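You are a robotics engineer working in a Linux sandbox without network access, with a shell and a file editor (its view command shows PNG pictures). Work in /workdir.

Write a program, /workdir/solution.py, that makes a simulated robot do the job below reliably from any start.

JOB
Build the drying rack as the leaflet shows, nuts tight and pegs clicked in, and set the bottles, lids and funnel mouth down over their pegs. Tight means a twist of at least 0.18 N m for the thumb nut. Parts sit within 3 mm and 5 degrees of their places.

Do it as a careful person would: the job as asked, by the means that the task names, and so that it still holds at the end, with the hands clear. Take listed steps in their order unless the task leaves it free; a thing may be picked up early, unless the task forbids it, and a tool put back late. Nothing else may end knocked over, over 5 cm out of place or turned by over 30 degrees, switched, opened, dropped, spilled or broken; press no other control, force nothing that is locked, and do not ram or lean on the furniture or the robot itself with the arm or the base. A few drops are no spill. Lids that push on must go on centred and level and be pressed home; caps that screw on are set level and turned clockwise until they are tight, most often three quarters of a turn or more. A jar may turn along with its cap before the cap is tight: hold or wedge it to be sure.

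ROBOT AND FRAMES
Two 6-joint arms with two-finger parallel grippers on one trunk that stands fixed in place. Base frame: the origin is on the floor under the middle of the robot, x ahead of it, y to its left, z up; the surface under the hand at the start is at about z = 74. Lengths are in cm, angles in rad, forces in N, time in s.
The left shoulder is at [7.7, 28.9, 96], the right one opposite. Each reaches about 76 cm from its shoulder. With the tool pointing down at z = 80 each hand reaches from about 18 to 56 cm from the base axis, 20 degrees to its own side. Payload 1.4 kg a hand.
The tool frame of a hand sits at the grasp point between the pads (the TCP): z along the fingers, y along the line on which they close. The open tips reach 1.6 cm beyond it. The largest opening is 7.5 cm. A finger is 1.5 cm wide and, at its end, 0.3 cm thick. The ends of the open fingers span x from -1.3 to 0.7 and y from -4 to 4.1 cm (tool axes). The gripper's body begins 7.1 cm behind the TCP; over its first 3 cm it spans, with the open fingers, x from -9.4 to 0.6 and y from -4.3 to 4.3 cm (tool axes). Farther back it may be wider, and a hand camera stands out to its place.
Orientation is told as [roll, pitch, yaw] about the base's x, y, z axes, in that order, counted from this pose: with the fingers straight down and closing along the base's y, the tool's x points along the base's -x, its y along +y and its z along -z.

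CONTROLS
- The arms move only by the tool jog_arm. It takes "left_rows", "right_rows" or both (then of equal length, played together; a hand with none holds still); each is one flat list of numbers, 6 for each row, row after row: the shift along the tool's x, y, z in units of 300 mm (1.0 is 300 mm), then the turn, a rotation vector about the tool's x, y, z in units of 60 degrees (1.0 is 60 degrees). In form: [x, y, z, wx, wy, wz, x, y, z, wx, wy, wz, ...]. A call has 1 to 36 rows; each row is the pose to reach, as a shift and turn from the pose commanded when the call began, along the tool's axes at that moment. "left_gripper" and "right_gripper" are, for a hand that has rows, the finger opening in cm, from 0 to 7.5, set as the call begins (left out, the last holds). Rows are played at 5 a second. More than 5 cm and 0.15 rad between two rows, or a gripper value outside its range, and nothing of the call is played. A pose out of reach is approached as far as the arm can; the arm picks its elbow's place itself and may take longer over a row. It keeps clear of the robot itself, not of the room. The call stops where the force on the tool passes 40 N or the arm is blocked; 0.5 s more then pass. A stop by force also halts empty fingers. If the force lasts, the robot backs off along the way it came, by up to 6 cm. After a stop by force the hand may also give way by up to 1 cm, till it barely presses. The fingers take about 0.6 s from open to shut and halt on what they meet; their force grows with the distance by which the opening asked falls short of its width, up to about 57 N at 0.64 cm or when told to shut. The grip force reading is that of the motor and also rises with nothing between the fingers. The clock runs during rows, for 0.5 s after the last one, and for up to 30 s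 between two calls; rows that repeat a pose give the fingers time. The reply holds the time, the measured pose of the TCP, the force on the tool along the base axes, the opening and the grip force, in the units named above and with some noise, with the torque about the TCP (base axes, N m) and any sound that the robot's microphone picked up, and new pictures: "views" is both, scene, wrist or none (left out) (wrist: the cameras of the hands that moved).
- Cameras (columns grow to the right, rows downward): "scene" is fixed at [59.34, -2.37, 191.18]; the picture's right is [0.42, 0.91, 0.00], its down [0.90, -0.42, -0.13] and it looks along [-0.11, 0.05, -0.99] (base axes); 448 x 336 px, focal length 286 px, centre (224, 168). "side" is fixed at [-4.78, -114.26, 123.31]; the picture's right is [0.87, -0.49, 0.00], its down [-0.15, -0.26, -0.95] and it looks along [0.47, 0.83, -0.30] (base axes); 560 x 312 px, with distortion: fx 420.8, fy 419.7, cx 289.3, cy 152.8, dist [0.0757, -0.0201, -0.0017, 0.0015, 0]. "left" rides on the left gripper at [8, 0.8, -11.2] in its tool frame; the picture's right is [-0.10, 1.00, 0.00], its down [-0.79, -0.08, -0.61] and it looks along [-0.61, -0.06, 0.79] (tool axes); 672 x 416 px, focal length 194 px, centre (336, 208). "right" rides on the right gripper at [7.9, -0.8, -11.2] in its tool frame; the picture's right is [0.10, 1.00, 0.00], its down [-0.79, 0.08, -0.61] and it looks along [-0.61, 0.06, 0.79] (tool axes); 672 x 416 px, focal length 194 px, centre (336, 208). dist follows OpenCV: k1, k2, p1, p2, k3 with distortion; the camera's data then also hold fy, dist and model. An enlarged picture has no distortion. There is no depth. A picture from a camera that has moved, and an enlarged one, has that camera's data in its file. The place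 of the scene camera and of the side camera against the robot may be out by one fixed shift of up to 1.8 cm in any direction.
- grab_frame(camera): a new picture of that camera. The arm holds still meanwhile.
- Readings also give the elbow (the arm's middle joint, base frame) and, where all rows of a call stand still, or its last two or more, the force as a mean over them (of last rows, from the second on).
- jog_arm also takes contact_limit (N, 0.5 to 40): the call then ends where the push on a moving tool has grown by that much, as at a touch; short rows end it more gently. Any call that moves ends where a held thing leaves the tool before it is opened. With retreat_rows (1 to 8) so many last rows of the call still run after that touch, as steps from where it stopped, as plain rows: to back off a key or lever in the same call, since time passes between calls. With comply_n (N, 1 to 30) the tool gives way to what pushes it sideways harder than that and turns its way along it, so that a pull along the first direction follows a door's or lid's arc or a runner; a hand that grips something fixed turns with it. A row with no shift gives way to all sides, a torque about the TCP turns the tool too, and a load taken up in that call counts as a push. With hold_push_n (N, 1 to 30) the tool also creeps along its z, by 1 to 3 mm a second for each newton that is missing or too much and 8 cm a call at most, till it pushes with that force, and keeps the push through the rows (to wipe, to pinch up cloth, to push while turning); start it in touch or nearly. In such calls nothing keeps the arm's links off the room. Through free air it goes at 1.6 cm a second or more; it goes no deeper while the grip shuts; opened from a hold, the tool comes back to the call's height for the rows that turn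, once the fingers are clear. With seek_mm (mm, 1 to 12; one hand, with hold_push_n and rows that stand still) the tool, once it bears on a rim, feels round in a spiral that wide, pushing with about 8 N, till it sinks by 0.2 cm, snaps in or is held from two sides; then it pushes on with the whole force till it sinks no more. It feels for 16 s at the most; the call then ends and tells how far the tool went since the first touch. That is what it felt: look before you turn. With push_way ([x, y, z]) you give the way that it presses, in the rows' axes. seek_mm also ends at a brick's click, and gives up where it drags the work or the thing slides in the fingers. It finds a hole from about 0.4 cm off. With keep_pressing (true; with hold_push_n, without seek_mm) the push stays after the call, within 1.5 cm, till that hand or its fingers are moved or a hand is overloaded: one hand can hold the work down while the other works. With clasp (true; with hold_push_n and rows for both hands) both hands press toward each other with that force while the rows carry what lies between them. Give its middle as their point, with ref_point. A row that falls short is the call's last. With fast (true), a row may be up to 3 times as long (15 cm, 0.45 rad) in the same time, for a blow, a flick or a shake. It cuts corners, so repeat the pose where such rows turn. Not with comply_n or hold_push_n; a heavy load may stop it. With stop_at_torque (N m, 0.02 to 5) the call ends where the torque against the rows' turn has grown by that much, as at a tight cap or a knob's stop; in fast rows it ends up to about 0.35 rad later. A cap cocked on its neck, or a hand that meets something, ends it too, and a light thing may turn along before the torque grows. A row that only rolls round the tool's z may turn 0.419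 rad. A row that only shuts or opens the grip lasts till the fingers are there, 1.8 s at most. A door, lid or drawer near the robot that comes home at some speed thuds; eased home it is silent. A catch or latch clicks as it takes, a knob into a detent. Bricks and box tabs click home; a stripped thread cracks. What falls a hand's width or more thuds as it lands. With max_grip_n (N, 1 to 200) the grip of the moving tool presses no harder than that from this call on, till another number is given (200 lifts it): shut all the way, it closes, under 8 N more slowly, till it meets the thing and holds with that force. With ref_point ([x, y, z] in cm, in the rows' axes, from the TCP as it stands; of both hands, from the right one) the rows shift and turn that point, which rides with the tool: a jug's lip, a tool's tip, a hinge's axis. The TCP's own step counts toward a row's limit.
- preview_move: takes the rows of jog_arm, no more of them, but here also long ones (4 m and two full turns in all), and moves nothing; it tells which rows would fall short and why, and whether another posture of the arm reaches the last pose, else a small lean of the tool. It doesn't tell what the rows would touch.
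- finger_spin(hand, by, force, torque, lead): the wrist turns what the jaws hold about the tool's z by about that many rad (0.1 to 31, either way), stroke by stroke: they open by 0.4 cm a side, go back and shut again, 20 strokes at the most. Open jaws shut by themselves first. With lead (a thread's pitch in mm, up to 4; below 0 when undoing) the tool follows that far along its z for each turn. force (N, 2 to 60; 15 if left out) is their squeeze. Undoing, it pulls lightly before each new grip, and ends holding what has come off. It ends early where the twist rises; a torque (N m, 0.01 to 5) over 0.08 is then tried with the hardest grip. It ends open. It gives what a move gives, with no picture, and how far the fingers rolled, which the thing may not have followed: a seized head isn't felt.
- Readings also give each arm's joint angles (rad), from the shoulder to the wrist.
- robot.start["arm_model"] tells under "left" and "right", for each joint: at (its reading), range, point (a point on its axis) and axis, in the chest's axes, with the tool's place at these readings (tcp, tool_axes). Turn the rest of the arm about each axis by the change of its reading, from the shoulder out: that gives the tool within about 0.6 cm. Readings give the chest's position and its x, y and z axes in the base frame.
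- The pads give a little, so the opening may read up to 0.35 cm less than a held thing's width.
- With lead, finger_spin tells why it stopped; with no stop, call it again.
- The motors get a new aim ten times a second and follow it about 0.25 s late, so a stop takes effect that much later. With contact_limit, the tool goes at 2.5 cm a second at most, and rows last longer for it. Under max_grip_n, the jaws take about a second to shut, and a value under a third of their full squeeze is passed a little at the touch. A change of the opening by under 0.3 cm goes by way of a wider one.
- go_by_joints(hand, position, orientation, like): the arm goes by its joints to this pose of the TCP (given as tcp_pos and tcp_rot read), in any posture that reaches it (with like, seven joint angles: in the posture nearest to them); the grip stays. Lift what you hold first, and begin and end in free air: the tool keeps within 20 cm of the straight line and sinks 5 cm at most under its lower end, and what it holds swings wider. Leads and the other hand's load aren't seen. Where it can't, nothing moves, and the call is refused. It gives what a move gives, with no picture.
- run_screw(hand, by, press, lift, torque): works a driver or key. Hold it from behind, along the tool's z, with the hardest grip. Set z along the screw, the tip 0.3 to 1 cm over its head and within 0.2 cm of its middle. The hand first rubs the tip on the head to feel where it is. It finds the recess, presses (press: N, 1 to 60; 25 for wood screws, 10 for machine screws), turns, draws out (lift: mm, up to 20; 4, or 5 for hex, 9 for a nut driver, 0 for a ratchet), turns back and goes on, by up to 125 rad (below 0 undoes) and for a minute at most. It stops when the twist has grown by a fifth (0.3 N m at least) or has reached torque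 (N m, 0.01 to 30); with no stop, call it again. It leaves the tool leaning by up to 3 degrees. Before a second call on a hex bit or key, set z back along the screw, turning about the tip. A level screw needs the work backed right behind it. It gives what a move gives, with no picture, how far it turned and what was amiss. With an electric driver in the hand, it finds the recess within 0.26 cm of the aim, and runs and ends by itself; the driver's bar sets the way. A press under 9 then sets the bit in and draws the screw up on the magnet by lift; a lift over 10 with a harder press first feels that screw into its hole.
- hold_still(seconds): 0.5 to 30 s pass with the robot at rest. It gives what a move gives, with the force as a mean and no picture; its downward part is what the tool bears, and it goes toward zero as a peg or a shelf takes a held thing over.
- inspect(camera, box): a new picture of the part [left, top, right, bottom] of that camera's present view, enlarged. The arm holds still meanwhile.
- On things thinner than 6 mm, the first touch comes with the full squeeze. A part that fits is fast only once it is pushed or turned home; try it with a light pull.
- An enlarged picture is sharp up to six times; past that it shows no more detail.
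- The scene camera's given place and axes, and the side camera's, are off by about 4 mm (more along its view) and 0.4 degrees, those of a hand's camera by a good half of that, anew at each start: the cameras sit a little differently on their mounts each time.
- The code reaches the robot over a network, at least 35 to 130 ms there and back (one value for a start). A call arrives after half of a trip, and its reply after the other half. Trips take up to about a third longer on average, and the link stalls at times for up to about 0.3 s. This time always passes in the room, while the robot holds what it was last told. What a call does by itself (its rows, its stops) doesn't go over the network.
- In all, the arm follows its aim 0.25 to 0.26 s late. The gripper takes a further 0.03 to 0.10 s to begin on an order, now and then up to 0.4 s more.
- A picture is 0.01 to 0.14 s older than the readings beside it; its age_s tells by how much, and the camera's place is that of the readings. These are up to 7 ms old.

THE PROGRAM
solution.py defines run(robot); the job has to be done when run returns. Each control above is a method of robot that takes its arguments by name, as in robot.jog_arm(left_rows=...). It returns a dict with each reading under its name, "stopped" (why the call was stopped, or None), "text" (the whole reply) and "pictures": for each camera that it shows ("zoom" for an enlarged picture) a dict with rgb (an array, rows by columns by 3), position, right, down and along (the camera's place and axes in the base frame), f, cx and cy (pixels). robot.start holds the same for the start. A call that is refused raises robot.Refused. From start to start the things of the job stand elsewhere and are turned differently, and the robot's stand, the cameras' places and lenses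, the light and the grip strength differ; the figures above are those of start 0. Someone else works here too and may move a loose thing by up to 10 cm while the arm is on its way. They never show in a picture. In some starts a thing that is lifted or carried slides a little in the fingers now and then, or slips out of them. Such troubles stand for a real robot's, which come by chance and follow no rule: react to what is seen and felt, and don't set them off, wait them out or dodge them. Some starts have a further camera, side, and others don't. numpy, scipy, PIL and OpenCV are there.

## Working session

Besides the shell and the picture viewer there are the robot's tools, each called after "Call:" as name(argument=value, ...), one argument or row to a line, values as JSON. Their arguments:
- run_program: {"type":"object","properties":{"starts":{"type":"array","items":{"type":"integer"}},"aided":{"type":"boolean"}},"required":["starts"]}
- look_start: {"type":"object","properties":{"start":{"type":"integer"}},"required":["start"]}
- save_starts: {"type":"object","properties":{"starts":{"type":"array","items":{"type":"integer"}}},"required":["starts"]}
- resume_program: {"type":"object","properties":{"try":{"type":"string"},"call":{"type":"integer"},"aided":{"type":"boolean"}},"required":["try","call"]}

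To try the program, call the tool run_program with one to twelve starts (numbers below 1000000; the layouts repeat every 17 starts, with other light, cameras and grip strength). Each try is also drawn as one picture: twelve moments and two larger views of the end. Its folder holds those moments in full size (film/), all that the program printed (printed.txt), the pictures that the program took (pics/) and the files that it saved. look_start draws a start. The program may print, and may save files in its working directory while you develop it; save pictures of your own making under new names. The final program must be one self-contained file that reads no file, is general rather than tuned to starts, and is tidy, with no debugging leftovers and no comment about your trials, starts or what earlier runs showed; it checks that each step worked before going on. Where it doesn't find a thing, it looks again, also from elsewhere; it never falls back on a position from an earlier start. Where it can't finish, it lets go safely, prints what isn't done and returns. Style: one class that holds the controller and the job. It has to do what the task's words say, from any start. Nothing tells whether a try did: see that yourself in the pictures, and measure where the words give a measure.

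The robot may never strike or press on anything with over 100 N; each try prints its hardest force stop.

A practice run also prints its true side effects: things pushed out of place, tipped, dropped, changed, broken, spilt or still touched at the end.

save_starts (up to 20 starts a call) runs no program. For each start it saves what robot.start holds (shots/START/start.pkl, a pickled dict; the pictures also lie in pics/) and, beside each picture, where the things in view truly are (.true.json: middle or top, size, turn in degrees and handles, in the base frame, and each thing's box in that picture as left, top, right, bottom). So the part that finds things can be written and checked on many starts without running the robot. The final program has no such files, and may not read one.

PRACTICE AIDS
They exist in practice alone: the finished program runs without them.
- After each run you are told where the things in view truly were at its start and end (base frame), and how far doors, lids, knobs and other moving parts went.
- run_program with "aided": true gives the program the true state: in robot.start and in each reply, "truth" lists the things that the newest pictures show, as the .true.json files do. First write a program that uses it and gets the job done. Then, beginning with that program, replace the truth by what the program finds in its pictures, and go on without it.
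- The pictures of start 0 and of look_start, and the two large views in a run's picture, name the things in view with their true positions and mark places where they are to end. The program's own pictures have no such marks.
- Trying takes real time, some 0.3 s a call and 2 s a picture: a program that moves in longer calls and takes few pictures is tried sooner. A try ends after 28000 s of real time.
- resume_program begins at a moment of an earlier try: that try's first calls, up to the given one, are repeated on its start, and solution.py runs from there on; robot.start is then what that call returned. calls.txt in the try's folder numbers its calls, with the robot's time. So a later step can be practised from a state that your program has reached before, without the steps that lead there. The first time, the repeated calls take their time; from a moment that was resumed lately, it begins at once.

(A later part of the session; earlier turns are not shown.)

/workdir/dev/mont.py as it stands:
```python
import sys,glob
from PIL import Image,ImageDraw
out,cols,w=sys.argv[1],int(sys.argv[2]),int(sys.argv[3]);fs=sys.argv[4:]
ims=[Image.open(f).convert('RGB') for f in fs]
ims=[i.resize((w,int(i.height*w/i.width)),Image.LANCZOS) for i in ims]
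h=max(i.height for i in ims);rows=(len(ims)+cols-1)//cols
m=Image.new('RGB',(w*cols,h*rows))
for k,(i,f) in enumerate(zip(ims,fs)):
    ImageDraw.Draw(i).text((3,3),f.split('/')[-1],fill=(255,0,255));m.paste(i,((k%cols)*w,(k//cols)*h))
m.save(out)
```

```bash
cd /workdir/runs/052_start77/pics; python3 /workdir/dev/mont.py /workdir/dev/m.png 4 400 1608_zoom.png 1615_zoom.png 1618_right.png 1620_right.png 1621_zoom.png 1623_right.png 1624_zoom.png 1633_right.png 1634_zoom.png 1636_zoom.png 1638_zoom.png 1643_zoom.png 1659_zoom.png 1663_zoom.png 1667_zoom.png 1671_zoom.png; cat 1634_zoom.json | head -50 | tr -d '\n '; sed -n 1,207p /workdir/src/40_vision.py
```

```text
{"position":[53.59,1.35,106.67],"right":[0.9728,0.1301,0.1916],"down":[0.1513,-0.9834,-0.1008],"along":[0.1753,0.1271,-0.9763],"f":959.8,"cx":397.9,"cy":232.8,"age_s":0.024}    # ------------------------------------------------------------------ fitting shapes to pictures

    def eye(self, view):
        """The pose of the camera that took a picture: its axes are right, down and along."""
        if view.arm is None:
            return nudged(view.told, self.scene_error)
        tool = self.footing(view.arm) @ self.forward(view.arm.name, view.joints + view.arm.offsets)
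        return tool @ nudged(np.eye(4), view.arm.mount) @ view.arm.camera

    def keep(self, picture, arm=None):
        """A picture, with what is needed to tell later from where it was taken."""
        axes = Rotation.from_matrix(np.c_[picture["right"], picture["down"], picture["along"]]).as_matrix()
        view = Record(arm=arm, told=frame(picture["position"], axes), focal=picture["f"], rgb=picture["rgb"],
                      centre=np.array([picture["cx"], picture["cy"]]), size=np.array(picture["rgb"].shape[1::-1]))
        if arm is not None:
            view.joints = self.true_joints(arm, arm.joints) - arm.offsets
        view.eye = self.eye(view)
        view.hands = [piece for other in self.arms.values() if arm is None or arm is other
                      for piece in self.hand_pieces(invert(view.eye) @ self.tool(other), other.gap)]
        return view

    def look(self, arm=None, points=None, box=None):
        """A new picture from a hand's camera or the scene camera, enlarged round the points or to a box."""
        name = "scene" if arm is None else arm.name
        lens = self.lenses[name]
        if points is not None:
            if arm is not None:
                lens.joints = self.true_joints(arm, arm.joints) - arm.offsets
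            lens.eye = self.eye(lens)
            pixels = np.clip(self.project(lens, points)[0], 0, lens.size)
            half = lens.size / 2 * np.clip((np.ptp(pixels, axis=0) / lens.size).max(), 0.2, 1)
            middle = np.clip((pixels.min(0) + pixels.max(0)) / 2, half, lens.size - half)
            box = np.r_[middle - half, middle + half].round() if half[0] < 0.45 * lens.size[0] else None
        for _ in range(4):
            if box is None:
                picture = self.read(self.robot.grab_frame(camera=name))["pictures"][name]
            else:
                picture = self.read(self.robot.inspect(camera=name, box=[int(edge) for edge in box]))["pictures"]["zoom"]
            view = self.keep(picture, arm)
            if arm is None:
                break
            before, arm.lens_place = arm.lens_place, carry(invert(self.forward(name, arm.joints)), view.told[:3, 3])
            if np.linalg.norm(arm.lens_place - before) < 0.17:  # else the hand still sways
                break
            self.log("unsteady", arm.lens_place - before)
            self.read(self.robot.hold_still(seconds=0.6))
        return view

    @staticmethod
    def project(view, points):
        """The pixels at which points appear, and their depths."""
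        local = (points - view.eye[:3, 3]) @ view.eye[:3, :3]
        return view.focal * local[..., :2] / np.maximum(local[..., 2:], 1e-3) + view.centre, local[..., 2]

    @staticmethod
    def hides(piece, pose, origin, points, margin=0.0, short=0.08):
        """Which sight lines from origin to the points run into a piece more than this short of them."""
        origin, ways = (origin - pose[:3, 3]) @ pose[:3, :3], (points - origin) @ pose[:3, :3]
        way = piece.middle - origin
        hidden = (ways @ way) ** 2 > (way @ way - (piece.radius + 2 * margin) ** 2) * (ways ** 2).sum(1)
        if hidden.any():
            slopes = ways[hidden] @ piece.planes[:, :3].T + 1e-12
            shares = (margin - piece.planes[:, 3] - piece.planes[:, :3] @ origin) / slopes
            enter, leave = np.where(slopes < 0, shares, 0).max(1), np.where(slopes > 0, shares, np.inf).min(1)
            hidden[hidden] = (enter < leave) & ((1 - enter) * np.linalg.norm(ways[hidden], axis=1) > short)
        return hidden

    @staticmethod
    def hand_pieces(tool, gap):
        """The pieces of a hand with their poses."""
        fingers = [tool @ frame([0, side * gap / 2, 0], np.diag([1, side, 1])) for side in (1, -1)]
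        return list(itertools.product(FINGER, fingers)) + [(PALM, tool), (WRIST, tool)]

    def covered(self, view, points, thing=None):
        """Which points are out of a picture, or behind the hand or another known thing."""
        pixels, depths = self.project(view, points)
        hidden = (depths < 2) | (pixels < 4).any(1) | (pixels > view.size - 4).any(1)
        origin, pieces = view.eye[:3, 3], []
        if hidden.all():
            return hidden
        sights = unit(points[~hidden] - origin)
        for other in self.things:
            if other is not thing and other.pose is not None:
                form = SHAPES[other.kind]
                way = other.pose[:3, :3] @ form.middle + other.pose[:3, 3] - origin
                if (sights @ way).max() ** 2 > way @ way - form.bound ** 2:
                    pieces += [(piece, other.pose, 0.0) for piece in form.pieces]
        pieces += [(piece, view.eye @ pose, 0.1 if view.arm else 0.8) for piece, pose in view.hands]
        for piece, pose, margin in pieces:
            if not hidden.all():
                hidden[~hidden] = self.hides(piece, pose, origin, points[~hidden], margin, 0.45)
        return hidden

    def outline(self, form, pose, view, count=110):
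        """Points on the outline of a shape and on its holes, the outward way at each, and its tint."""
        origin = carry(invert(pose), view.eye[:3, 3])
        edges, normals = [], []
        for piece in form.pieces:
            facing = (piece.planes[:, :3] @ origin + piece.planes[:, 3] > 0)[piece.sides]
            rim = facing[:, 0] != facing[:, 1]
            edges.append(piece.edges[rim])
            normals.append(piece.planes[piece.sides[rim], :3].sum(1))
        edges, normals = np.vstack(edges), np.vstack(normals)
        runs = edges[:, 1] - edges[:, 0]
        marks = np.r_[0, np.cumsum(np.linalg.norm(runs, axis=1))]
        share, index = np.modf(np.interp((np.arange(count) + 0.5) / count * marks[-1], marks, np.arange(len(marks))))
        index = index.astype(int)
        points = edges[index, 0] + share[:, None] * runs[index]
        outward = unit(np.cross(runs[index], points - origin))
        outward *= np.sign((outward * normals[index]).sum(1))[:, None]
        free = points[:, 2] > form.crisp_above
        for piece in form.pieces:
            free &= ~self.hides(piece, np.eye(4), origin, points + 0.03 * outward, short=-np.inf)
        points, outward = points[free], outward[free]
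        tints = np.tile(form.tint, (len(points), 1))
        if len(form.holes) and origin[2] > form.holes[0, 2]:
            ring = circle(14 if len(form.holes) > 1 else 24)
            rims = (form.holes[:, None, :3] + form.holes[:, None, 3:] * ring).reshape(-1, 3)
            spokes = np.tile(ring, (len(form.holes), 1))
            inward = unit(np.cross(np.cross(UP, spokes), rims - origin))
            inward *= -np.sign((inward * spokes).sum(1))[:, None]
            free = np.all([~self.hides(piece, np.eye(4), origin, rims + 0.03 * UP) for piece in form.pieces], 0)
            points, outward = np.vstack([points, rims[free]]), np.vstack([outward, inward[free]])
            tints = np.vstack([tints, np.ones((free.sum(), 3))])
        return carry(pose, points), outward @ pose[:3, :3].T, tints

    @staticmethod
    def sample(view, pixels, step):
        """The colours at pixels, blurred to suit this step between them."""
        places = (pixels - 0.5).reshape(len(pixels), -1, 2)
        low = np.clip(places.min((0, 1)) - 2 * step - 2, 0, view.size - 2).astype(int)
        high = np.clip(places.max((0, 1)) + 2 * step + 3, low + 2, view.size).astype(int)
        patch = cv2.GaussianBlur(view.rgb[low[1]:high[1], low[0]:high[0]].astype(np.float32), (0, 0), 0.6 * step)
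        colours = cv2.remap(patch, (places - low).astype(np.float32), None, cv2.INTER_CUBIC, None, cv2.BORDER_REPLICATE)
        return np.maximum(colours, 0).reshape(pixels.shape[:-1] + (3,))

    def probe(self, thing, pose, pivot, view, doubt, slack, lenient):
        """Looks across a thing's outline as far as its pose is in doubt.

        Gives for each point how it moves across with the pivot, and how much each place across looks
        like the thing's edge, both in steps that suit the doubt.
        """
        points, outward, tints = self.outline(SHAPES[thing.kind], pose, view)
        shown = ~self.covered(view, points, thing)
        if shown.sum() < 6:
            return None
        points, outward, tints = points[shown], outward[shown], tints[shown]
        pixels = self.project(view, points)[0]
        tangents = unit(self.project(view, points + 1e-3 * np.cross(outward, unit(points - view.eye[:3, 3])))[0] - pixels)
        moved = self.project(view, points + 1e-3 * outward)[0] - pixels
        normals = unit(moved - (moved * tangents).sum(1, keepdims=True) * tangents)
        gains = (moved * normals).sum(1, keepdims=True) * 1e3 * outward
        slopes = np.hstack([gains, np.cross(points - pivot[:3, 3], gains)])
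        spreads = np.sqrt(((slopes @ doubt) * slopes).sum(1))
        step = max(0.75, np.sort(spreads)[len(spreads) * 4 // 5] / 6, slack * np.linalg.norm(gains, axis=1).mean())
        across, beside = np.arange(-18, 19)[:, None, None] * step, np.array([-1.3, 0, 1.3])[:, None] * step
        spots = pixels[:, None, None] + across * normals[:, None, None] + beside * tangents[:, None, None]
        strips = self.sample(view, spots, step)
        slant, strips = np.linalg.norm(strips[:, 4:-4, 2] - strips[:, 4:-4, 0], axis=2), strips.mean(2)
        contrast = np.linalg.norm(strips[:, 4:-2] - strips[:, 2:-4], axis=2)
        logs = np.log(strips + 12)
        fitting = np.clip(((logs[:, :-6] - logs[:, 6:]) * tints[:, None]).sum(2), 0, 1)
        pale = np.clip(1.6 - 4 * np.ptp(logs[:, :-6], axis=2), 0, 1) * np.clip(strips[:, :-6].mean(2) / 30 - 2, 0, 1)
        fitting = np.maximum(np.where(tints.any(1, keepdims=True), fitting, pale), lenient)
        faint = 14 - lenient * np.clip(9 - 0.06 * strips[:, 4:-4].mean(2), 0, 9)
        before, middle, after = contrast[:, :-2], contrast[:, 1:-1], contrast[:, 2:]
        crests = (middle > before) & (middle >= after)
        scores = crests * middle ** 2 / (middle ** 2 + faint ** 2 + slant ** 2) * fitting[:, 1:-1]
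        places = np.arange(-14, 15) + 0.5 * (after - before) / np.maximum(2 * middle - before - after, 1e-6)
        return Record(slopes=slopes / step, scores=scores, places=np.where(scores > 0, places, 0))

    def locate(self, thing, guess, doubt, views, rounds=4, slack=0.025, lenient=0.0, riders=()):
        """Fits a thing's pose, with what rides on it, to pictures. Doubt is the covariance of the guess, as a step of nudged.

        Gives the pose, what the pictures alone tell of it (an inverse covariance), the share of the
        outline that lies on fitting edges, and the number of outline points in sight.
        """
        pose, prior, search = guess, invert(doubt), doubt
        members = [(thing, np.eye(4))] + [(rider, invert(thing.pose) @ rider.pose) for rider in riders]
        for count in range(rounds):
            probes = list(filter(None, (self.probe(member, pose @ place, pose, view, search, slack, lenient)
                                        for view in views for member, place in members)))
            if not probes:
                return Record(pose=guess, told=np.zeros((6, 6)), score=0.0, points=0)
            slopes, scores, places = (np.vstack([getattr(probe, name) for probe in probes])
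                                      for name in ("slopes", "scores", "places"))
            rows, gone = np.arange(len(scores)), difference(pose, guess)
            step = np.zeros(6)
            if count < rounds - 1:
                smooth = np.pad(cv2.GaussianBlur(scores, (9, 1), 1.3) * 3.2, ((0, 0), (1, 1)))
                few = rows[::1 + len(rows) // 200]
                for narrowing in (1.0, 0.3):
                    steps = step + narrowing * DICE @ np.linalg.cholesky(search).T
                    columns = np.clip(steps @ slopes[few].T + 15.5, 0, 30).astype(int)
                    merit = smooth.take(few * 31 + columns).mean(1)
                    step = steps[np.argmax(merit - 0.012 * (((gone + steps) @ prior) * (gone + steps)).sum(1))]
            for width in (2.0, 1.3, 0.9, 0.9):
                misses = places - (slopes @ step)[:, None]
                likely = scores * np.exp(-0.5 * (misses / width) ** 2)
                best = likely.argmax(1)
                weights = likely[rows, best]
                told = slopes.T @ (slopes * weights[:, None])
                step = step + np.linalg.solve(told + prior, slopes.T @ (weights * misses[rows, best]) - prior @ (gone + step))
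            pose = nudged(pose, step)
            search = invert(told / 150 + invert(search) * 1.5)
        return Record(pose=pose, told=told, score=weights.mean(), points=len(rows))
```

View /workdir/dev/m.png

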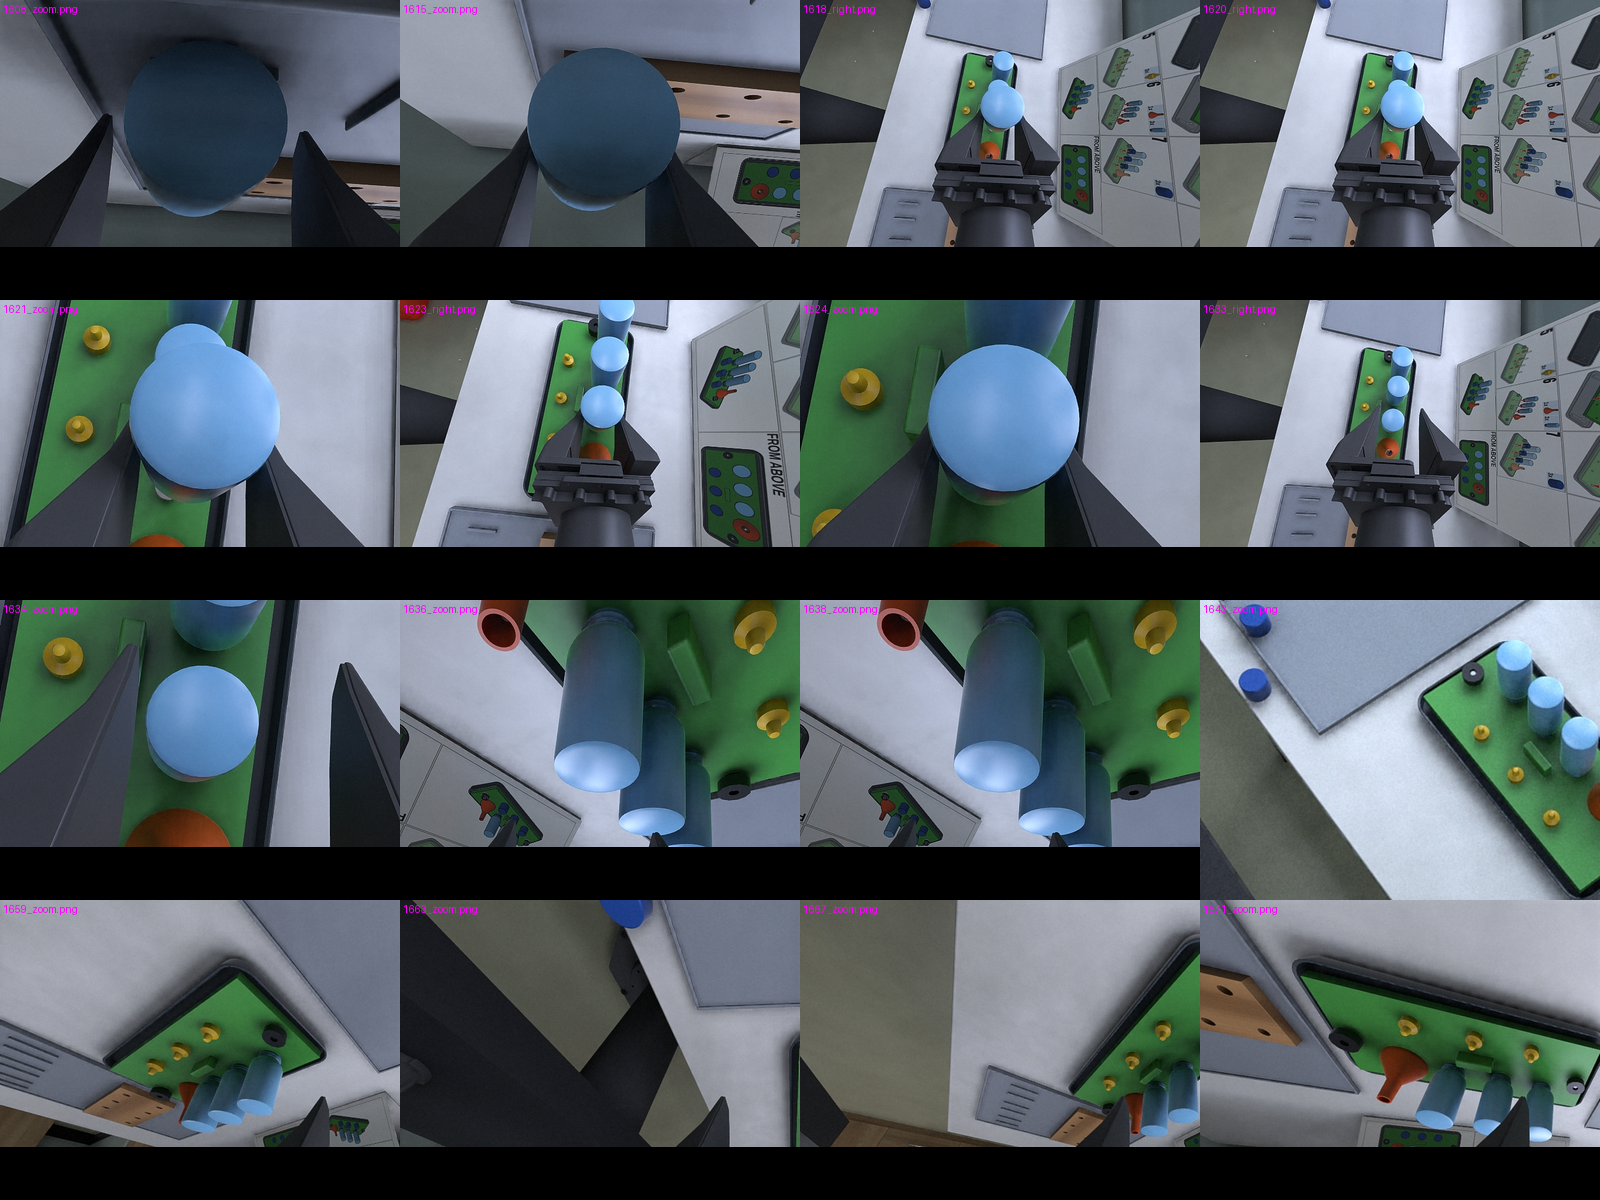

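```bash
cd /workdir; sed -n 1,194p src/60_plan.py; ls runs/052_start73 | head; sed -n 56,72p src/17_shapes.py
```

```text
    # ------------------------------------------------------------------ planning

    def relief(self, thing=None, *places):
        """The height on the grid of all but a thing and the pegs that it covers, widened by several margins."""
        heights, left_out = np.full(GRID.shape[:2], TABLE, np.float32), [thing]
        if thing is not None and thing.kind in COVERS:
            left_out += [peg for place in places for peg in self.things
                         if "peg" in peg.kind and np.linalg.norm(peg.pose[:2, 3] - place[:2, 3]) < 1.5]
        for piece, pose in self.obstacles(*left_out):
            corners = (carry(pose, piece.corners)[:, :2] - GRID[0, 0]) / CELL
            (a, b), (c, d) = np.maximum(corners.min(0), 0).astype(int), np.maximum(corners.max(0) + 2, 1).astype(int)
            normals = piece.planes[:, :3] @ pose[:3, :3].T
            slants = np.where(np.abs(normals[:, 2]) < 1e-6, 1e-6, normals[:, 2])
            levels = (normals @ pose[:3, 3] - piece.planes[:, 3] + 0.02 - GRID[a:c, b:d] @ normals[:, :2].T) / slants
            top, bottom = np.where(slants > 0, levels, 999).min(-1), np.where(slants < 0, levels, 0).max(-1)
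            heights[a:c, b:d] = np.maximum(heights[a:c, b:d], np.where(top > bottom, top - 0.02, 0))
        return {margin: cv2.dilate(heights, disc(margin)) for margin in (0, 0.25, 0.5, 1.0, 2.0)}

    @staticmethod
    def headroom(poses, points, relief, margins):
        """How far the points of each pose keep above the relief, for each margin."""
        spots = carry(poses, points)
        rows, columns = (np.clip((spots[..., k] - GRID[0, 0, k]) / CELL + 0.5, 0, GRID.shape[k] - 1).astype(int) for k in (0, 1))
        return [(spots[..., 2] - relief[margin][rows, columns]).min(-1) for margin in margins]

    @staticmethod
    def both_fingers(points, gap):
        return np.vstack([(points + [0, gap / 2, 0]) * [1, side, 1] for side in (1, -1)])

    def grasps(self, kind):
        """The ways to pinch a part: the tool's pose in its frame, the width, the tilt and the drawbacks."""
        if kind not in self.grasp_sets:
            found, pieces = [], [(piece, np.eye(4)) for piece in SHAPES[kind].pieces]
            levels, _, backs = np.array(PROFILE[3::-1]).T
            pad = [(x, 0, z) for z in np.arange(1.6, -1, -0.3) for x in np.linspace(0.52, np.interp(z, levels, backs), 8)]
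            finger = np.vstack([pad, TIP_POINTS, ROOT_POINTS])
            for (low, high, radius), spot, tilt in itertools.product(BANDS[kind], PAD_SPOTS, TILTS):
                rotation = turn([0, -tilt, 0]) @ FINGERS_DOWN
                for height in np.linspace(low + 0.35, high - 0.25, 2 + int((high - low) / 1.3)):
                    x, _, z = (np.linspace(low - height, high - height, 80)[:, None] * rotation[2] + spot).T
                    contact = (high - low) * ((x < 0.52) & (z < 1.6) & (z > -1) & (x > np.interp(z, levels, backs))).mean()
                    tool = frame(height * UP - rotation @ spot, rotation)
                    tool = frame(TAB) @ tool if kind == "deck" else tool
                    fingers = carry(np.array([tool, raised(tool, -0.22)]), self.both_fingers(finger, 2 * radius + 0.2))
                    if (contact > 0.45 and self.clearance(fingers, pieces).min() > 0
                            and self.clearance(carry(tool, BODY_POINTS), pieces).min() > 0.8):
                        cost = 1.5 * max(0, 1.4 - contact) + 0.5 * spot[2] ** 2 + 0.12 * abs(height - BULGES[kind])
                        found.append((tool, 2 * radius, tilt, cost))
                        if kind == "deck":
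                            found.append((level(*2 * TAB, np.pi) @ tool, 2 * radius, tilt, cost))
            length = SHAPES[kind].length
            if kind in ("nut", "short peg"):  # lying, these may also be pinched by the ends, and a little askew
                for spot, tilt, skew in itertools.product(PAD_SPOTS[1:3], (0, 20, 35, 41, 45, 48, 51), (-16, -8, 0, 8, 16)):
                    for flip in (0, 180):
                        way = Rotation.from_euler("xzy", [90, -tilt, skew + flip], degrees=True).as_matrix()
                        found.append((frame(length / 2 * UP - way @ spot, way), length, 4.0, 1.5 + spot[2] + abs(skew) / 10))
            self.grasp_sets[kind] = [np.array(column) for column in zip(*found)]
        return self.grasp_sets[kind]

    def free_of_stand(self, arm, joints):
        """At which postures the hand keeps as far from the robot's stand as the robot demands."""
        stand = [(piece, np.eye(4)) for piece in SHAPES["stand"].pieces]
        return self.clearance(carry(self.forward(arm.name, joints), OUTPOSTS), stand).min(-1) > 1.0

    def strain(self, arm, tools, widths, relief, play, rise):
        """How awkward and how tight each pose is for the hand, open by play beyond these widths."""
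        costs = np.full(len(tools), np.inf)
        picked = np.flatnonzero((np.abs(tools[:, 2, 1]) < 0.3) & (tools[:, 2, 2] < -0.2))
        picked = picked[self.inverse(arm.name, tools[picked])[1] > -0.12] if len(picked) else picked
        if not len(picked):
            return costs
        joints, room = self.joints_for(arm, tools[picked])
        lifted, lifted_room = self.joints_for(arm, raised(tools[picked], rise))
        room = np.minimum(room, lifted_room + 0.02) * self.free_of_stand(arm, joints) * self.free_of_stand(arm, lifted)
        costs[picked] = np.where(room > 0.015, 4 * np.maximum(0.25 - room, 0) + 50 * np.maximum(0.06 - room, 0)
                                 + 0.15 * joints[:, 5] ** 2 + 0.4 * joints[:, 4] ** 2 + 1.5 * np.abs(tools[picked, 2, 1])
                                 + 0.4 * (1 + tools[picked, 2, 2]), np.inf)
        for width in np.unique(widths):
            picked = np.flatnonzero(np.isfinite(costs) & (widths == width))
            near, far = self.headroom(tools[picked], BODY_POINTS, relief, (1.0, 2.0))
            sight, = self.headroom(tools[picked], SIGHT_LINE, relief, (0.5,))
            tightness = 3 * np.maximum(0.7 - near, 0) + 0.6 * (far < 1.2) + 0.8 * np.maximum(-sight, 0)
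            costs[picked] += np.where(near > 0.15, tightness, np.inf)
            picked = picked[np.isfinite(costs[picked])]
            tips = np.vstack([self.both_fingers(TIP_POINTS, width + extra) for extra in (0, play)])
            least, near, far = self.headroom(tools[picked], tips, relief, (0.25, 0.5, 1.0))
            roots, = self.headroom(tools[picked], self.both_fingers(ROOT_POINTS, width + play), relief, (0.5,))
            tightness = 3 * np.maximum(0.45 - least, 0) + 10 * np.maximum(0.2 - least, 0) + 0.7 * (near < 0) + 0.4 * (far < 0)
            costs[picked] += np.where((least > 0) & (roots > 0.2), tightness, np.inf)
        return costs

    def stances(self, arm, kind, pose, grasps, widths, relief, play, count=24):
        """The strain of each grasp on a part at a pose, for each spin about its axis, and these poses of the part."""
        if kind == "deck":
            poses = pose[None]
        else:
            poses = along(pose[:3, 3], pose[:3, 2])
            outward = np.arctan2(pose[1, 3] - 30 * SIDE[arm.name], pose[0, 3] - 6) * np.sign(pose[2, 2]) * (abs(pose[2, 2]) > 0.9)
            poses = poses @ frame(rotation=turn((outward + np.arange(count)[:, None] * 2 * np.pi / count) * UP))
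        tools = (poses @ grasps[:, None]).reshape(-1, 4, 4)
        costs = self.strain(arm, tools, np.repeat(widths, len(poses)), relief, play, 7.5 if SHAPES[kind].length > 6 else 4.5)
        return costs.reshape(len(grasps), -1), poses

    def resting_places(self, kind, relief, lying):
        """Flat, roomy places where a part may be put down on its way, upright or lying."""
        form, floor, offsets = SHAPES[kind], relief[0], GRID - self.pan.pose[:2, 3]
        foot = disc(1.2 + (max(form.radius, form.length / 2) if lying else form.radius))
        free = (cv2.dilate(floor, foot) - cv2.erode(floor, foot) < 0.05) & (floor < TABLE + 0.7)
        free &= (np.abs(offsets[..., 0] + 4) < 17) & (GRID[..., 0] > 21) & (np.abs(offsets[..., 1]) < 44)
        room = cv2.distanceTransform((floor < TABLE + 1).astype(np.uint8), cv2.DIST_L2, 3) * CELL
        room = free * (np.minimum(room, 8) - 0.01 * np.abs(offsets[..., 1]))
        poses = []
        for _ in range(10 if lying else 24):
            cell = np.unravel_index(room.argmax(), room.shape)
            if room[cell] > form.radius + 1.5:
                poses += lying_poses(kind, GRID[cell], floor[cell], 8) if lying else [level(*GRID[cell], floor[cell])]
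                room[np.linalg.norm(GRID - GRID[cell], axis=-1) < (11 if lying else 6.5)] = 0
        return poses

    def plan(self, thing, goal, effort, holder=None):
        """The best next move of a part toward its goal: how to take it, and where to put it.

        With effort 1 it may be stood somewhere on its way, and with effort 2 also laid down, to be gripped anew.
        With no goal it is to go to any place well away from where it is.
        """
        kind, arms = thing.kind, list(self.arms.values())
        aside, goal = goal is None, thing.pose if goal is None else goal
        relief = self.relief(thing, thing.pose, goal)
        grasps, widths, tilts, drawbacks = self.grasps(kind)
        if holder:
            grasps, widths = np.r_[grasps, invert(thing.grip)[None]], np.r_[widths, thing.width]
            tilts, drawbacks = np.r_[tilts, np.inf], np.r_[drawbacks, 0]

        def strains(pose, play, chosen=slice(None)):
            return np.array([self.stances(arm, kind, pose, grasps[chosen], widths[chosen], relief, play)[0].min(1)
                             for arm in arms])

        if holder:
            starts = np.where(np.outer([arm is holder for arm in arms], tilts == np.inf), 0, np.inf)[None]
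        else:
            starts = np.array([strains(thing.pose, WIDE), strains(thing.pose, NARROW) + 1])
        for failed in self.shunned:
            starts[:, list(SIDE).index(failed.arm.name)] += 0.8 * (np.abs(tilts - failed.tilt) < 10 * DEG)
        starts, onward = starts + drawbacks, strains(goal, NARROW) + (np.inf if aside else 0)
        stops, places = np.zeros(onward.shape, int), [goal]
        if effort and np.isfinite(starts).any() and kind != "deck":
            rankings = [drawbacks, *starts.min(0), *(onward + drawbacks)]
            for lying in range(effort):
                poses = self.resting_places(kind, relief, lying)
                places += [pose for pose in poses if not aside or np.linalg.norm((pose - goal)[:2, 3]) > 14]
                if lying and poses:  # only shallow grasps suit a part that lies on the table
                    suited = np.min([strains(pose, WIDE) for pose in poses[:8]], (0, 1))
                    rankings += [ranking + suited for ranking in rankings]
            chosen = np.unique([np.where(tilts == tilt, ranking, np.inf).argmin()
                                for tilt in np.unique(tilts) for ranking in rankings])
            costs = np.array([onward[:, chosen]]
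                             + [strains(pose, WIDE, chosen) + 0.8 * (pose[2, 2] < 0.9) for pose in places[1:]])
            for _ in range(3):
                rests = (costs + drawbacks[chosen] + onward[:, chosen]).min((1, 2)) + REGRIP
                totals = costs if aside else costs + np.r_[0, rests[1:]][:, None, None]
                onward[:, chosen], stops[:, chosen] = totals.min(0), totals.argmin(0)
        wide, hand, index = np.unravel_index((starts + onward).argmin(), starts.shape)
        move = Record(thing=thing, arm=arms[hand], cost=(starts + onward).min(), width=widths[index], play=(WIDE, NARROW)[wide],
                      grasp=grasps[index], tilt=tilts[index], final=stops[hand, index] == 0)
        for name, pose, play in (("start", thing.pose, move.play), ("end", places[stops[hand, index]], NARROW)):
            costs, poses = self.stances(move.arm, kind, pose, grasps[[index]], widths[[index]], relief, play)
            setattr(move, name, poses[costs.argmin()])
        return move

    def choose(self, things, goal, holder=None):
        """The best move of any of these parts, thinking harder while none is good. Its cost is infinite if there is none."""
        for effort, good in enumerate((STRAINED / 2, STRAINED, np.inf)):
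            move = min((self.plan(thing, goal, effort, holder) for thing in things), key=lambda move: move.cost)
            if move.cost < good:
                break
        return move

    def make_room(self, things, goal, cost):
        """A move that clears a neighbour away from one of these parts, or None if that would not lower this cost."""
        everything = self.things
        for thing in things:
            corners = carry(thing.pose, SHAPES[thing.kind].corners)
            others = [other for other in everything if other.state == "loose" and other.kind in COUNTS.keys() - {thing.kind}]
            gaps = [self.clearance(corners, [(piece, other.pose) for piece in SHAPES[other.kind].pieces], 9).min()
                    for other in others]
            near = [others[index] for index in np.argsort(gaps) if gaps[index] < 7]
            self.things = [other for other in everything if all(other is not one for one in near)]
            helps = near and self.choose([thing], goal).cost + 2 < cost
            self.things = everything
            for move in (self.plan(other, None, 2) for other in near if helps):
                if move.cost < STRAINED:
                    return move
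        return None

calls.txt
film
film.png
pics
printed.txt
solution.py
SHORT_HOLES = [(x, -3.8, 0.0) for x in (-7.0, 0.0, 7.0)]
TAB = np.array([0, -0.5, 0])  # by which the deck is carried
BLOCK_HOLES = [(-2.6, y, 0.0) for y in (7.5, 2.5, -2.5)] + [(2.6, y, 0.0) for y in (7.5, 2.5, -2.5, -7.5)]
LANDMARK_HEIGHTS = {"pan": TABLE, "deck": TABLE + 1.8, "block": TABLE + 1.95}
TRAYS = {"deck": (0, 4.8, 0), "block": (-2.7, 0, 0)}  # the middle of the tray that each lies on, in its frame
COUNTS = {"funnel": 1, "lid": 3, "bottle": 3, "nut": 2, "short peg": 3, "long peg": 4}
BULGES = {"deck": 1.0, "funnel": 1.0, "lid": 1.3, "bottle": 4.8, "nut": 1.0, "short peg": 1.5, "long peg": 1.5}  # along a part
STEPS = ([("deck", (0, 0, 0))] + [("nut", hole) for hole in STUD_HOLES] + [("long peg", hole) for hole in LONG_HOLES]
         + [("short peg", hole) for hole in SHORT_HOLES] + [("funnel", LONG_HOLES[3])]
         + [("bottle", hole) for hole in LONG_HOLES[:3]] + [("lid", hole) for hole in SHORT_HOLES])
DECK_HEIGHT = 2.8  # of the seated deck's top over the table

# The merit that a fit must have: of the pan, the deck or the block, of a part seen from afar, and of one seen from close by.
PLAIN = 0.56
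SURE = {"funnel": 0.33, "lid": 0.35, "bottle": 0.35, "nut": 0.35, "short peg": 0.4, "long peg": 0.3}
CLOSE = {"deck": 0.4, "funnel": 0.3, "lid": 0.3, "bottle": 0.25, "nut": 0.3, "short peg": 0.27, "long peg": 0.2}
```

```bash
cd /workdir; sed -n 95,211p src/30_arm.py; cd runs/052_start73;  awk '{printf "%s:%s ", $1,$4} END {print ""}' calls.txt | sed 's/jog_arm/J/g; s/grab_frame/G/g; s/inspect/I/g; s/hold_still/H/g' | sed 's/[0-9]*[1-9]://g' | tr -d ' ' | fold -w 200
```

```text
                arm.moment = np.array(reply[name + "_moment"])
        return reply

    def play(self, arm, commands, grip=None, **options):
        """Sends joint commands, one a row, as rows of jog_arm. Tells whether all of them ran."""
        commands = np.clip(np.atleast_2d(commands), JOINT_LOW, JOINT_HIGH)
        poses = self.forward(arm.name, np.vstack([arm.command, commands]))
        steps = difference(poses[1:], poses[:-1])
        pieces = np.ceil(np.maximum(np.linalg.norm(steps[:, :3], axis=1) / 4.8,
                                    np.linalg.norm(steps[:, 3:], axis=1) / 0.144) + 1e-6).astype(int)
        commands = np.vstack([np.linspace(a, b, count + 1)[1:] for a, b, count
                              in zip(np.vstack([arm.command, commands]), commands, pieces)])
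        if grip is not None:
            options[arm.name + "_gripper"] = float(np.clip(grip, 0, 7.5))
        while len(commands):
            poses = invert(self.forward(arm.name, arm.command)) @ self.forward(arm.name, commands[:36])
            rows = difference(poses, np.eye(4))
            far = np.flatnonzero(np.linalg.norm(rows[:, 3:], axis=1) > 2.7)
            rows = rows[:far[0]] if len(far) else rows
            options[arm.name + "_rows"] = (rows / np.repeat([30, 60 * DEG], 3)).ravel().tolist()
            reply = self.read(self.robot.jog_arm(**options))
            arm.command, commands = commands[len(rows) - 1], commands[len(rows):]
            if reply["stopped"] or "out of reach" in reply["text"]:
                self.log("STOP", reply["stopped"], "|", [line for line in reply["text"].splitlines() if "reach" in line or "stop" in line])
                arm.command, arm.lean, arm.adrift = arm.joints.copy(), np.zeros(6), True
                if "stop_at_torque" in options:
                    return False
                raise Mishap(reply["stopped"] or "a pose was out of reach")
        return True

    def bands(self, arm, joints):
        """By how much friction makes each joint trail its command."""
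        return DEAD_BAND + LOAD_BAND * np.abs(self.loads(arm.name, joints)) + arm.drag

    def follow(self, arm, path, speed=20.0, grip=None, rest=0, push=None, **options):
        """Moves through postures, easing in and out, with the command led ahead of the friction.

        Where it rests at the end, it learns from its miss what the robot holds as commanded, and the friction.
        Push is a point on the tool and the downward forces there at the start and the end, in N.
        """
        path = np.vstack([arm.joints, path])
        dense = np.vstack([path[:1]] + [np.linspace(a, b, 7)[1:] for a, b in zip(path, path[1:])])
        poses = self.forward(arm.name, dense)
        steps = difference(poses[1:], poses[:-1])
        lengths = np.maximum(np.linalg.norm(steps[:, :3], axis=1), 26 * np.abs(np.diff(dense[:, :3], axis=0)).max(1))
        clock = np.r_[0, np.cumsum(1e-6 + np.maximum(lengths / speed, np.linalg.norm(steps[:, 3:], axis=1) / 0.68))]
        ramp = min(0.5, clock[-1])
        times = np.linspace(0, clock[-1] + ramp, int(np.ceil((clock[-1] + ramp) * 5)) + 1)[1:]
        done = (times ** 2 - np.maximum(times - ramp, 0) ** 2 - np.maximum(times - clock[-1], 0) ** 2) / (2 * ramp)
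        wanted = np.stack([np.interp(done, clock, dense[:, index]) for index in range(6)], 1)
        commands, turning_point, lean = [], arm.joints.copy(), arm.lean.copy()
        for joints, band in zip(wanted, self.bands(arm, wanted)):
            moved = np.abs(joints - turning_point) > 0.035 * DEG
            lean = np.where(moved, np.sign(joints - turning_point), lean)
            turning_point = np.where(moved, joints, turning_point)
            commands.append(joints + lean * band)
        commands = np.array(commands + commands[-1:] * rest)
        if push is not None:
            forces = np.interp(np.arange(1, len(commands) + 1), [0, max(1, len(commands) - 1)], push[1:])
            for command, force in zip(commands, forces):
                command += force * self.torques(arm, command, push[0]) / STIFFNESS
        if not self.play(arm, commands, grip, **options):
            return False
        arm.lean = lean
        if push is None and rest:
            miss = np.clip(wanted[-1] - arm.joints, -0.7 * DEG, 0.7 * DEG) * (np.abs(path[-1] - path[0]) > 0.5 * DEG)
            self.log("~", arm.name, speed, rest, np.degrees([wanted[-1] - arm.joints, path[-1] - path[0], 0 * arm.drag, arm.drag, wanted[-1]]).ravel(), lean)
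            arm.command, arm.drag = arm.command - 0.22 * miss, arm.drag + 0.08 * miss * lean
        return True

    def line(self, arm, goal, start=None):
        """The postures on a straight way of the tool."""
        start = self.tool(arm) if start is None else start
        step = difference(goal, start)
        count = 1 + int(np.linalg.norm(step[:3]) / 1.5 + np.linalg.norm(step[3:]) / 0.15)
        path = self.joints_for(arm, nudged(start, np.arange(1, count + 1)[:, None] / count * step))[0]
        shift = path[-1, 0] - arm.joints[0] - arm.play
        path[:, 0] -= -np.sign(shift) * YAW_PLAY if abs(shift) > 0.035 * DEG else arm.play
        return path

    def slide(self, arm, goal, speed=8.0, **options):
        return self.follow(arm, self.line(arm, goal), speed, **options)

    def settle(self, arm, goal, within=0.08):
        """Goes straight to a goal in free air. The wrist, which sticks least, then trims the place of what the hand holds."""
        path, point = self.line(arm, goal), np.zeros(3) if arm.held is None else arm.held.grip[:3, 3]
        self.follow(arm, path, 6.0, rest=1)
        for _ in range(3):
            miss = carry(goal - self.tool(arm), point) * [1, 1, 0.5]
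            self.log("trim", miss)
            if np.linalg.norm(miss[:2]) < within:
                break
            slopes, step = self.jacobian(arm.name, arm.joints, point)[:3, 3:5] * [[1], [1], [0.5]], np.zeros(6)
            step[3:5] = np.clip(np.linalg.lstsq(slopes, miss, rcond=None)[0], -1.2 * DEG, 1.2 * DEG)
            arm.lean = np.sign(step) * (np.abs(step) > 0.1 * DEG)
            path[-1, 3:5] = (arm.joints + step + 0.8 * arm.lean * self.bands(arm, arm.joints))[3:5]
            self.play(arm, [path[-1]] * 2)

    def torques(self, arm, joints, point):
        """The joints' torques with which a point on the tool presses down with 1 N."""
        return -self.jacobian(arm.name, joints, point)[2] / 100

    def fingers(self, arm, gap, squeeze=200):
        self.play(arm, [arm.command] * 2, gap, max_grip_n=squeeze)

    def anchor(self, arm):
        """Makes the pose that the robot holds as commanded known again. Only in free air."""
        tool = self.forward(arm.name, arm.joints)
        angles = Rotation.from_matrix(tool[:3, :3] @ FINGERS_DOWN).as_euler("xyz")
        command = arm.joints.copy()
        try:
            self.read(self.robot.go_by_joints(hand=arm.name, position=tool[:3, 3].tolist(), orientation=angles.tolist(),
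                                              like=arm.angles))
        except self.robot.Refused:
            return
        arm.command, arm.lean, arm.adrift = command, np.zeros(6), False

JJGGIIIII10:IIIJGIIJGI20:IJGIIJGIIJ30:GIIJGIIJGI40:IJJGIIJGII50:JGIIJGIIJG60:IIJGIIJGII70:JJGJIJJIJJ80:JJJIIJIJJJ90:IJIJJJJJJG100:JJIJJJGIII110:IIIIIJGIIJ120:GIIJGIIJGI130:IJGIIJGIIJ140:GIIJJGIIJG150:
IIJGIIJGII160:JGIIJGIIJG170:IIJJIJJIJJ180:JJJIJJGIJG190:IJJJJJGIJG200:IJJJJJJJJJ210:JJJJJJJJJJ220:JJJJJJJJJJ230:GIJJJJJJJJ240:JJJJJJJJJJ250:JJJJJJJJJJ260:JGIJJJJJJJ270:JJJJJJJJJJ280:JJJJJJJJJJ290:JJJJ
JJJJJJ300:JJJJJJJJJJ310:JJJJGIJJJJ320:JJJJJJJJJJ330:JJJJJJGIJI340:JIJJIJJJJJ350:IJJGIJGIJJ360:JJJJGIJJGI370:JJJJJJJJJJ380:JJJJJJJJJJ390:JJJJJJJJJJ400:JJJGIJJJJJ410:JJJJJJJJJJ420:JJJJJJJJJJ430:JJJJJGIJ
JJ440:JJJJJJJJJJ450:JJJJJJJJJJ460:JJJJJJJJJJ470:JJJJJJJJJJ480:JJJJJJJJJJ490:JJJJJGIJJJ500:JJJJJJJJJJ510:JJJGIJJIJJ520:IJJJJJIJJG530:IJGIJJJJJJ540:JJJJIJJIJJ550:JJJJJIJJGI560:JGIJJJJJJJ570:JJJJIJJIJJ58
0:JJJJJIJJGI590:JGIJJJJJJJ600:JJJIHIJJIJ610:JJJJJJIJJG620:HGIJGIJJJJ630:JJJJJJJJIJ640:JIJJJJJIJJ650:GIJGIJJJJJ660:JJJJJIHIJJ670:IJJJJJIJJG680:IJGIJJJJJJ690:JJJJJJJJIJ700:JIJJJJJJIJ710:JJJJJIJJJJ720:JJ
JIJJGIJG730:IJJJJJJJJJ740:JJJJJJJJJJ750:JIJJIJJJJJ760:IJJGIJGIJJ770:JJJJGIJIJJ780:IJJJJJJIJJ790:JJJIJIJJJJ800:JJJIJJIJJJ810:JJIJJGIJGI820:JJJJJGIJJI830:JJIJJJJIJI840:JJJJJJJJJJ850:IJJIJJJJIJ860:JGIJGI
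JJJJ870:JGIJIJJIJJ880:JJJIJJGIJG890:IJJJJJGIJJ900:IJJIJJJJJI910:JIJJJJJJJJ920:IJJIJJJJJJ930:IJIJJJJJJJ940:JIJJIJJJJJ950:IJJGHGIJGI960:JJJJJJGIJJ970:IJJIJJJJJI980:JJGIJGIJJJ990:JJGIJIJJIJ1000:JJJJIJJGI
J1010:GIJJJJJGIJ1020:IJJIJJJJJJ1030:IJJJGIJGIJ1040:JJJJJJGIJJ1050:JJGIIIIIII1060:IJGIIJGIIJ1070:GIIJGIIJGI1080:IJGIIJGIIJ1090:JGIIJGIIJG1100:IIJGIIJGII1110:JGIIJGIIJ
```

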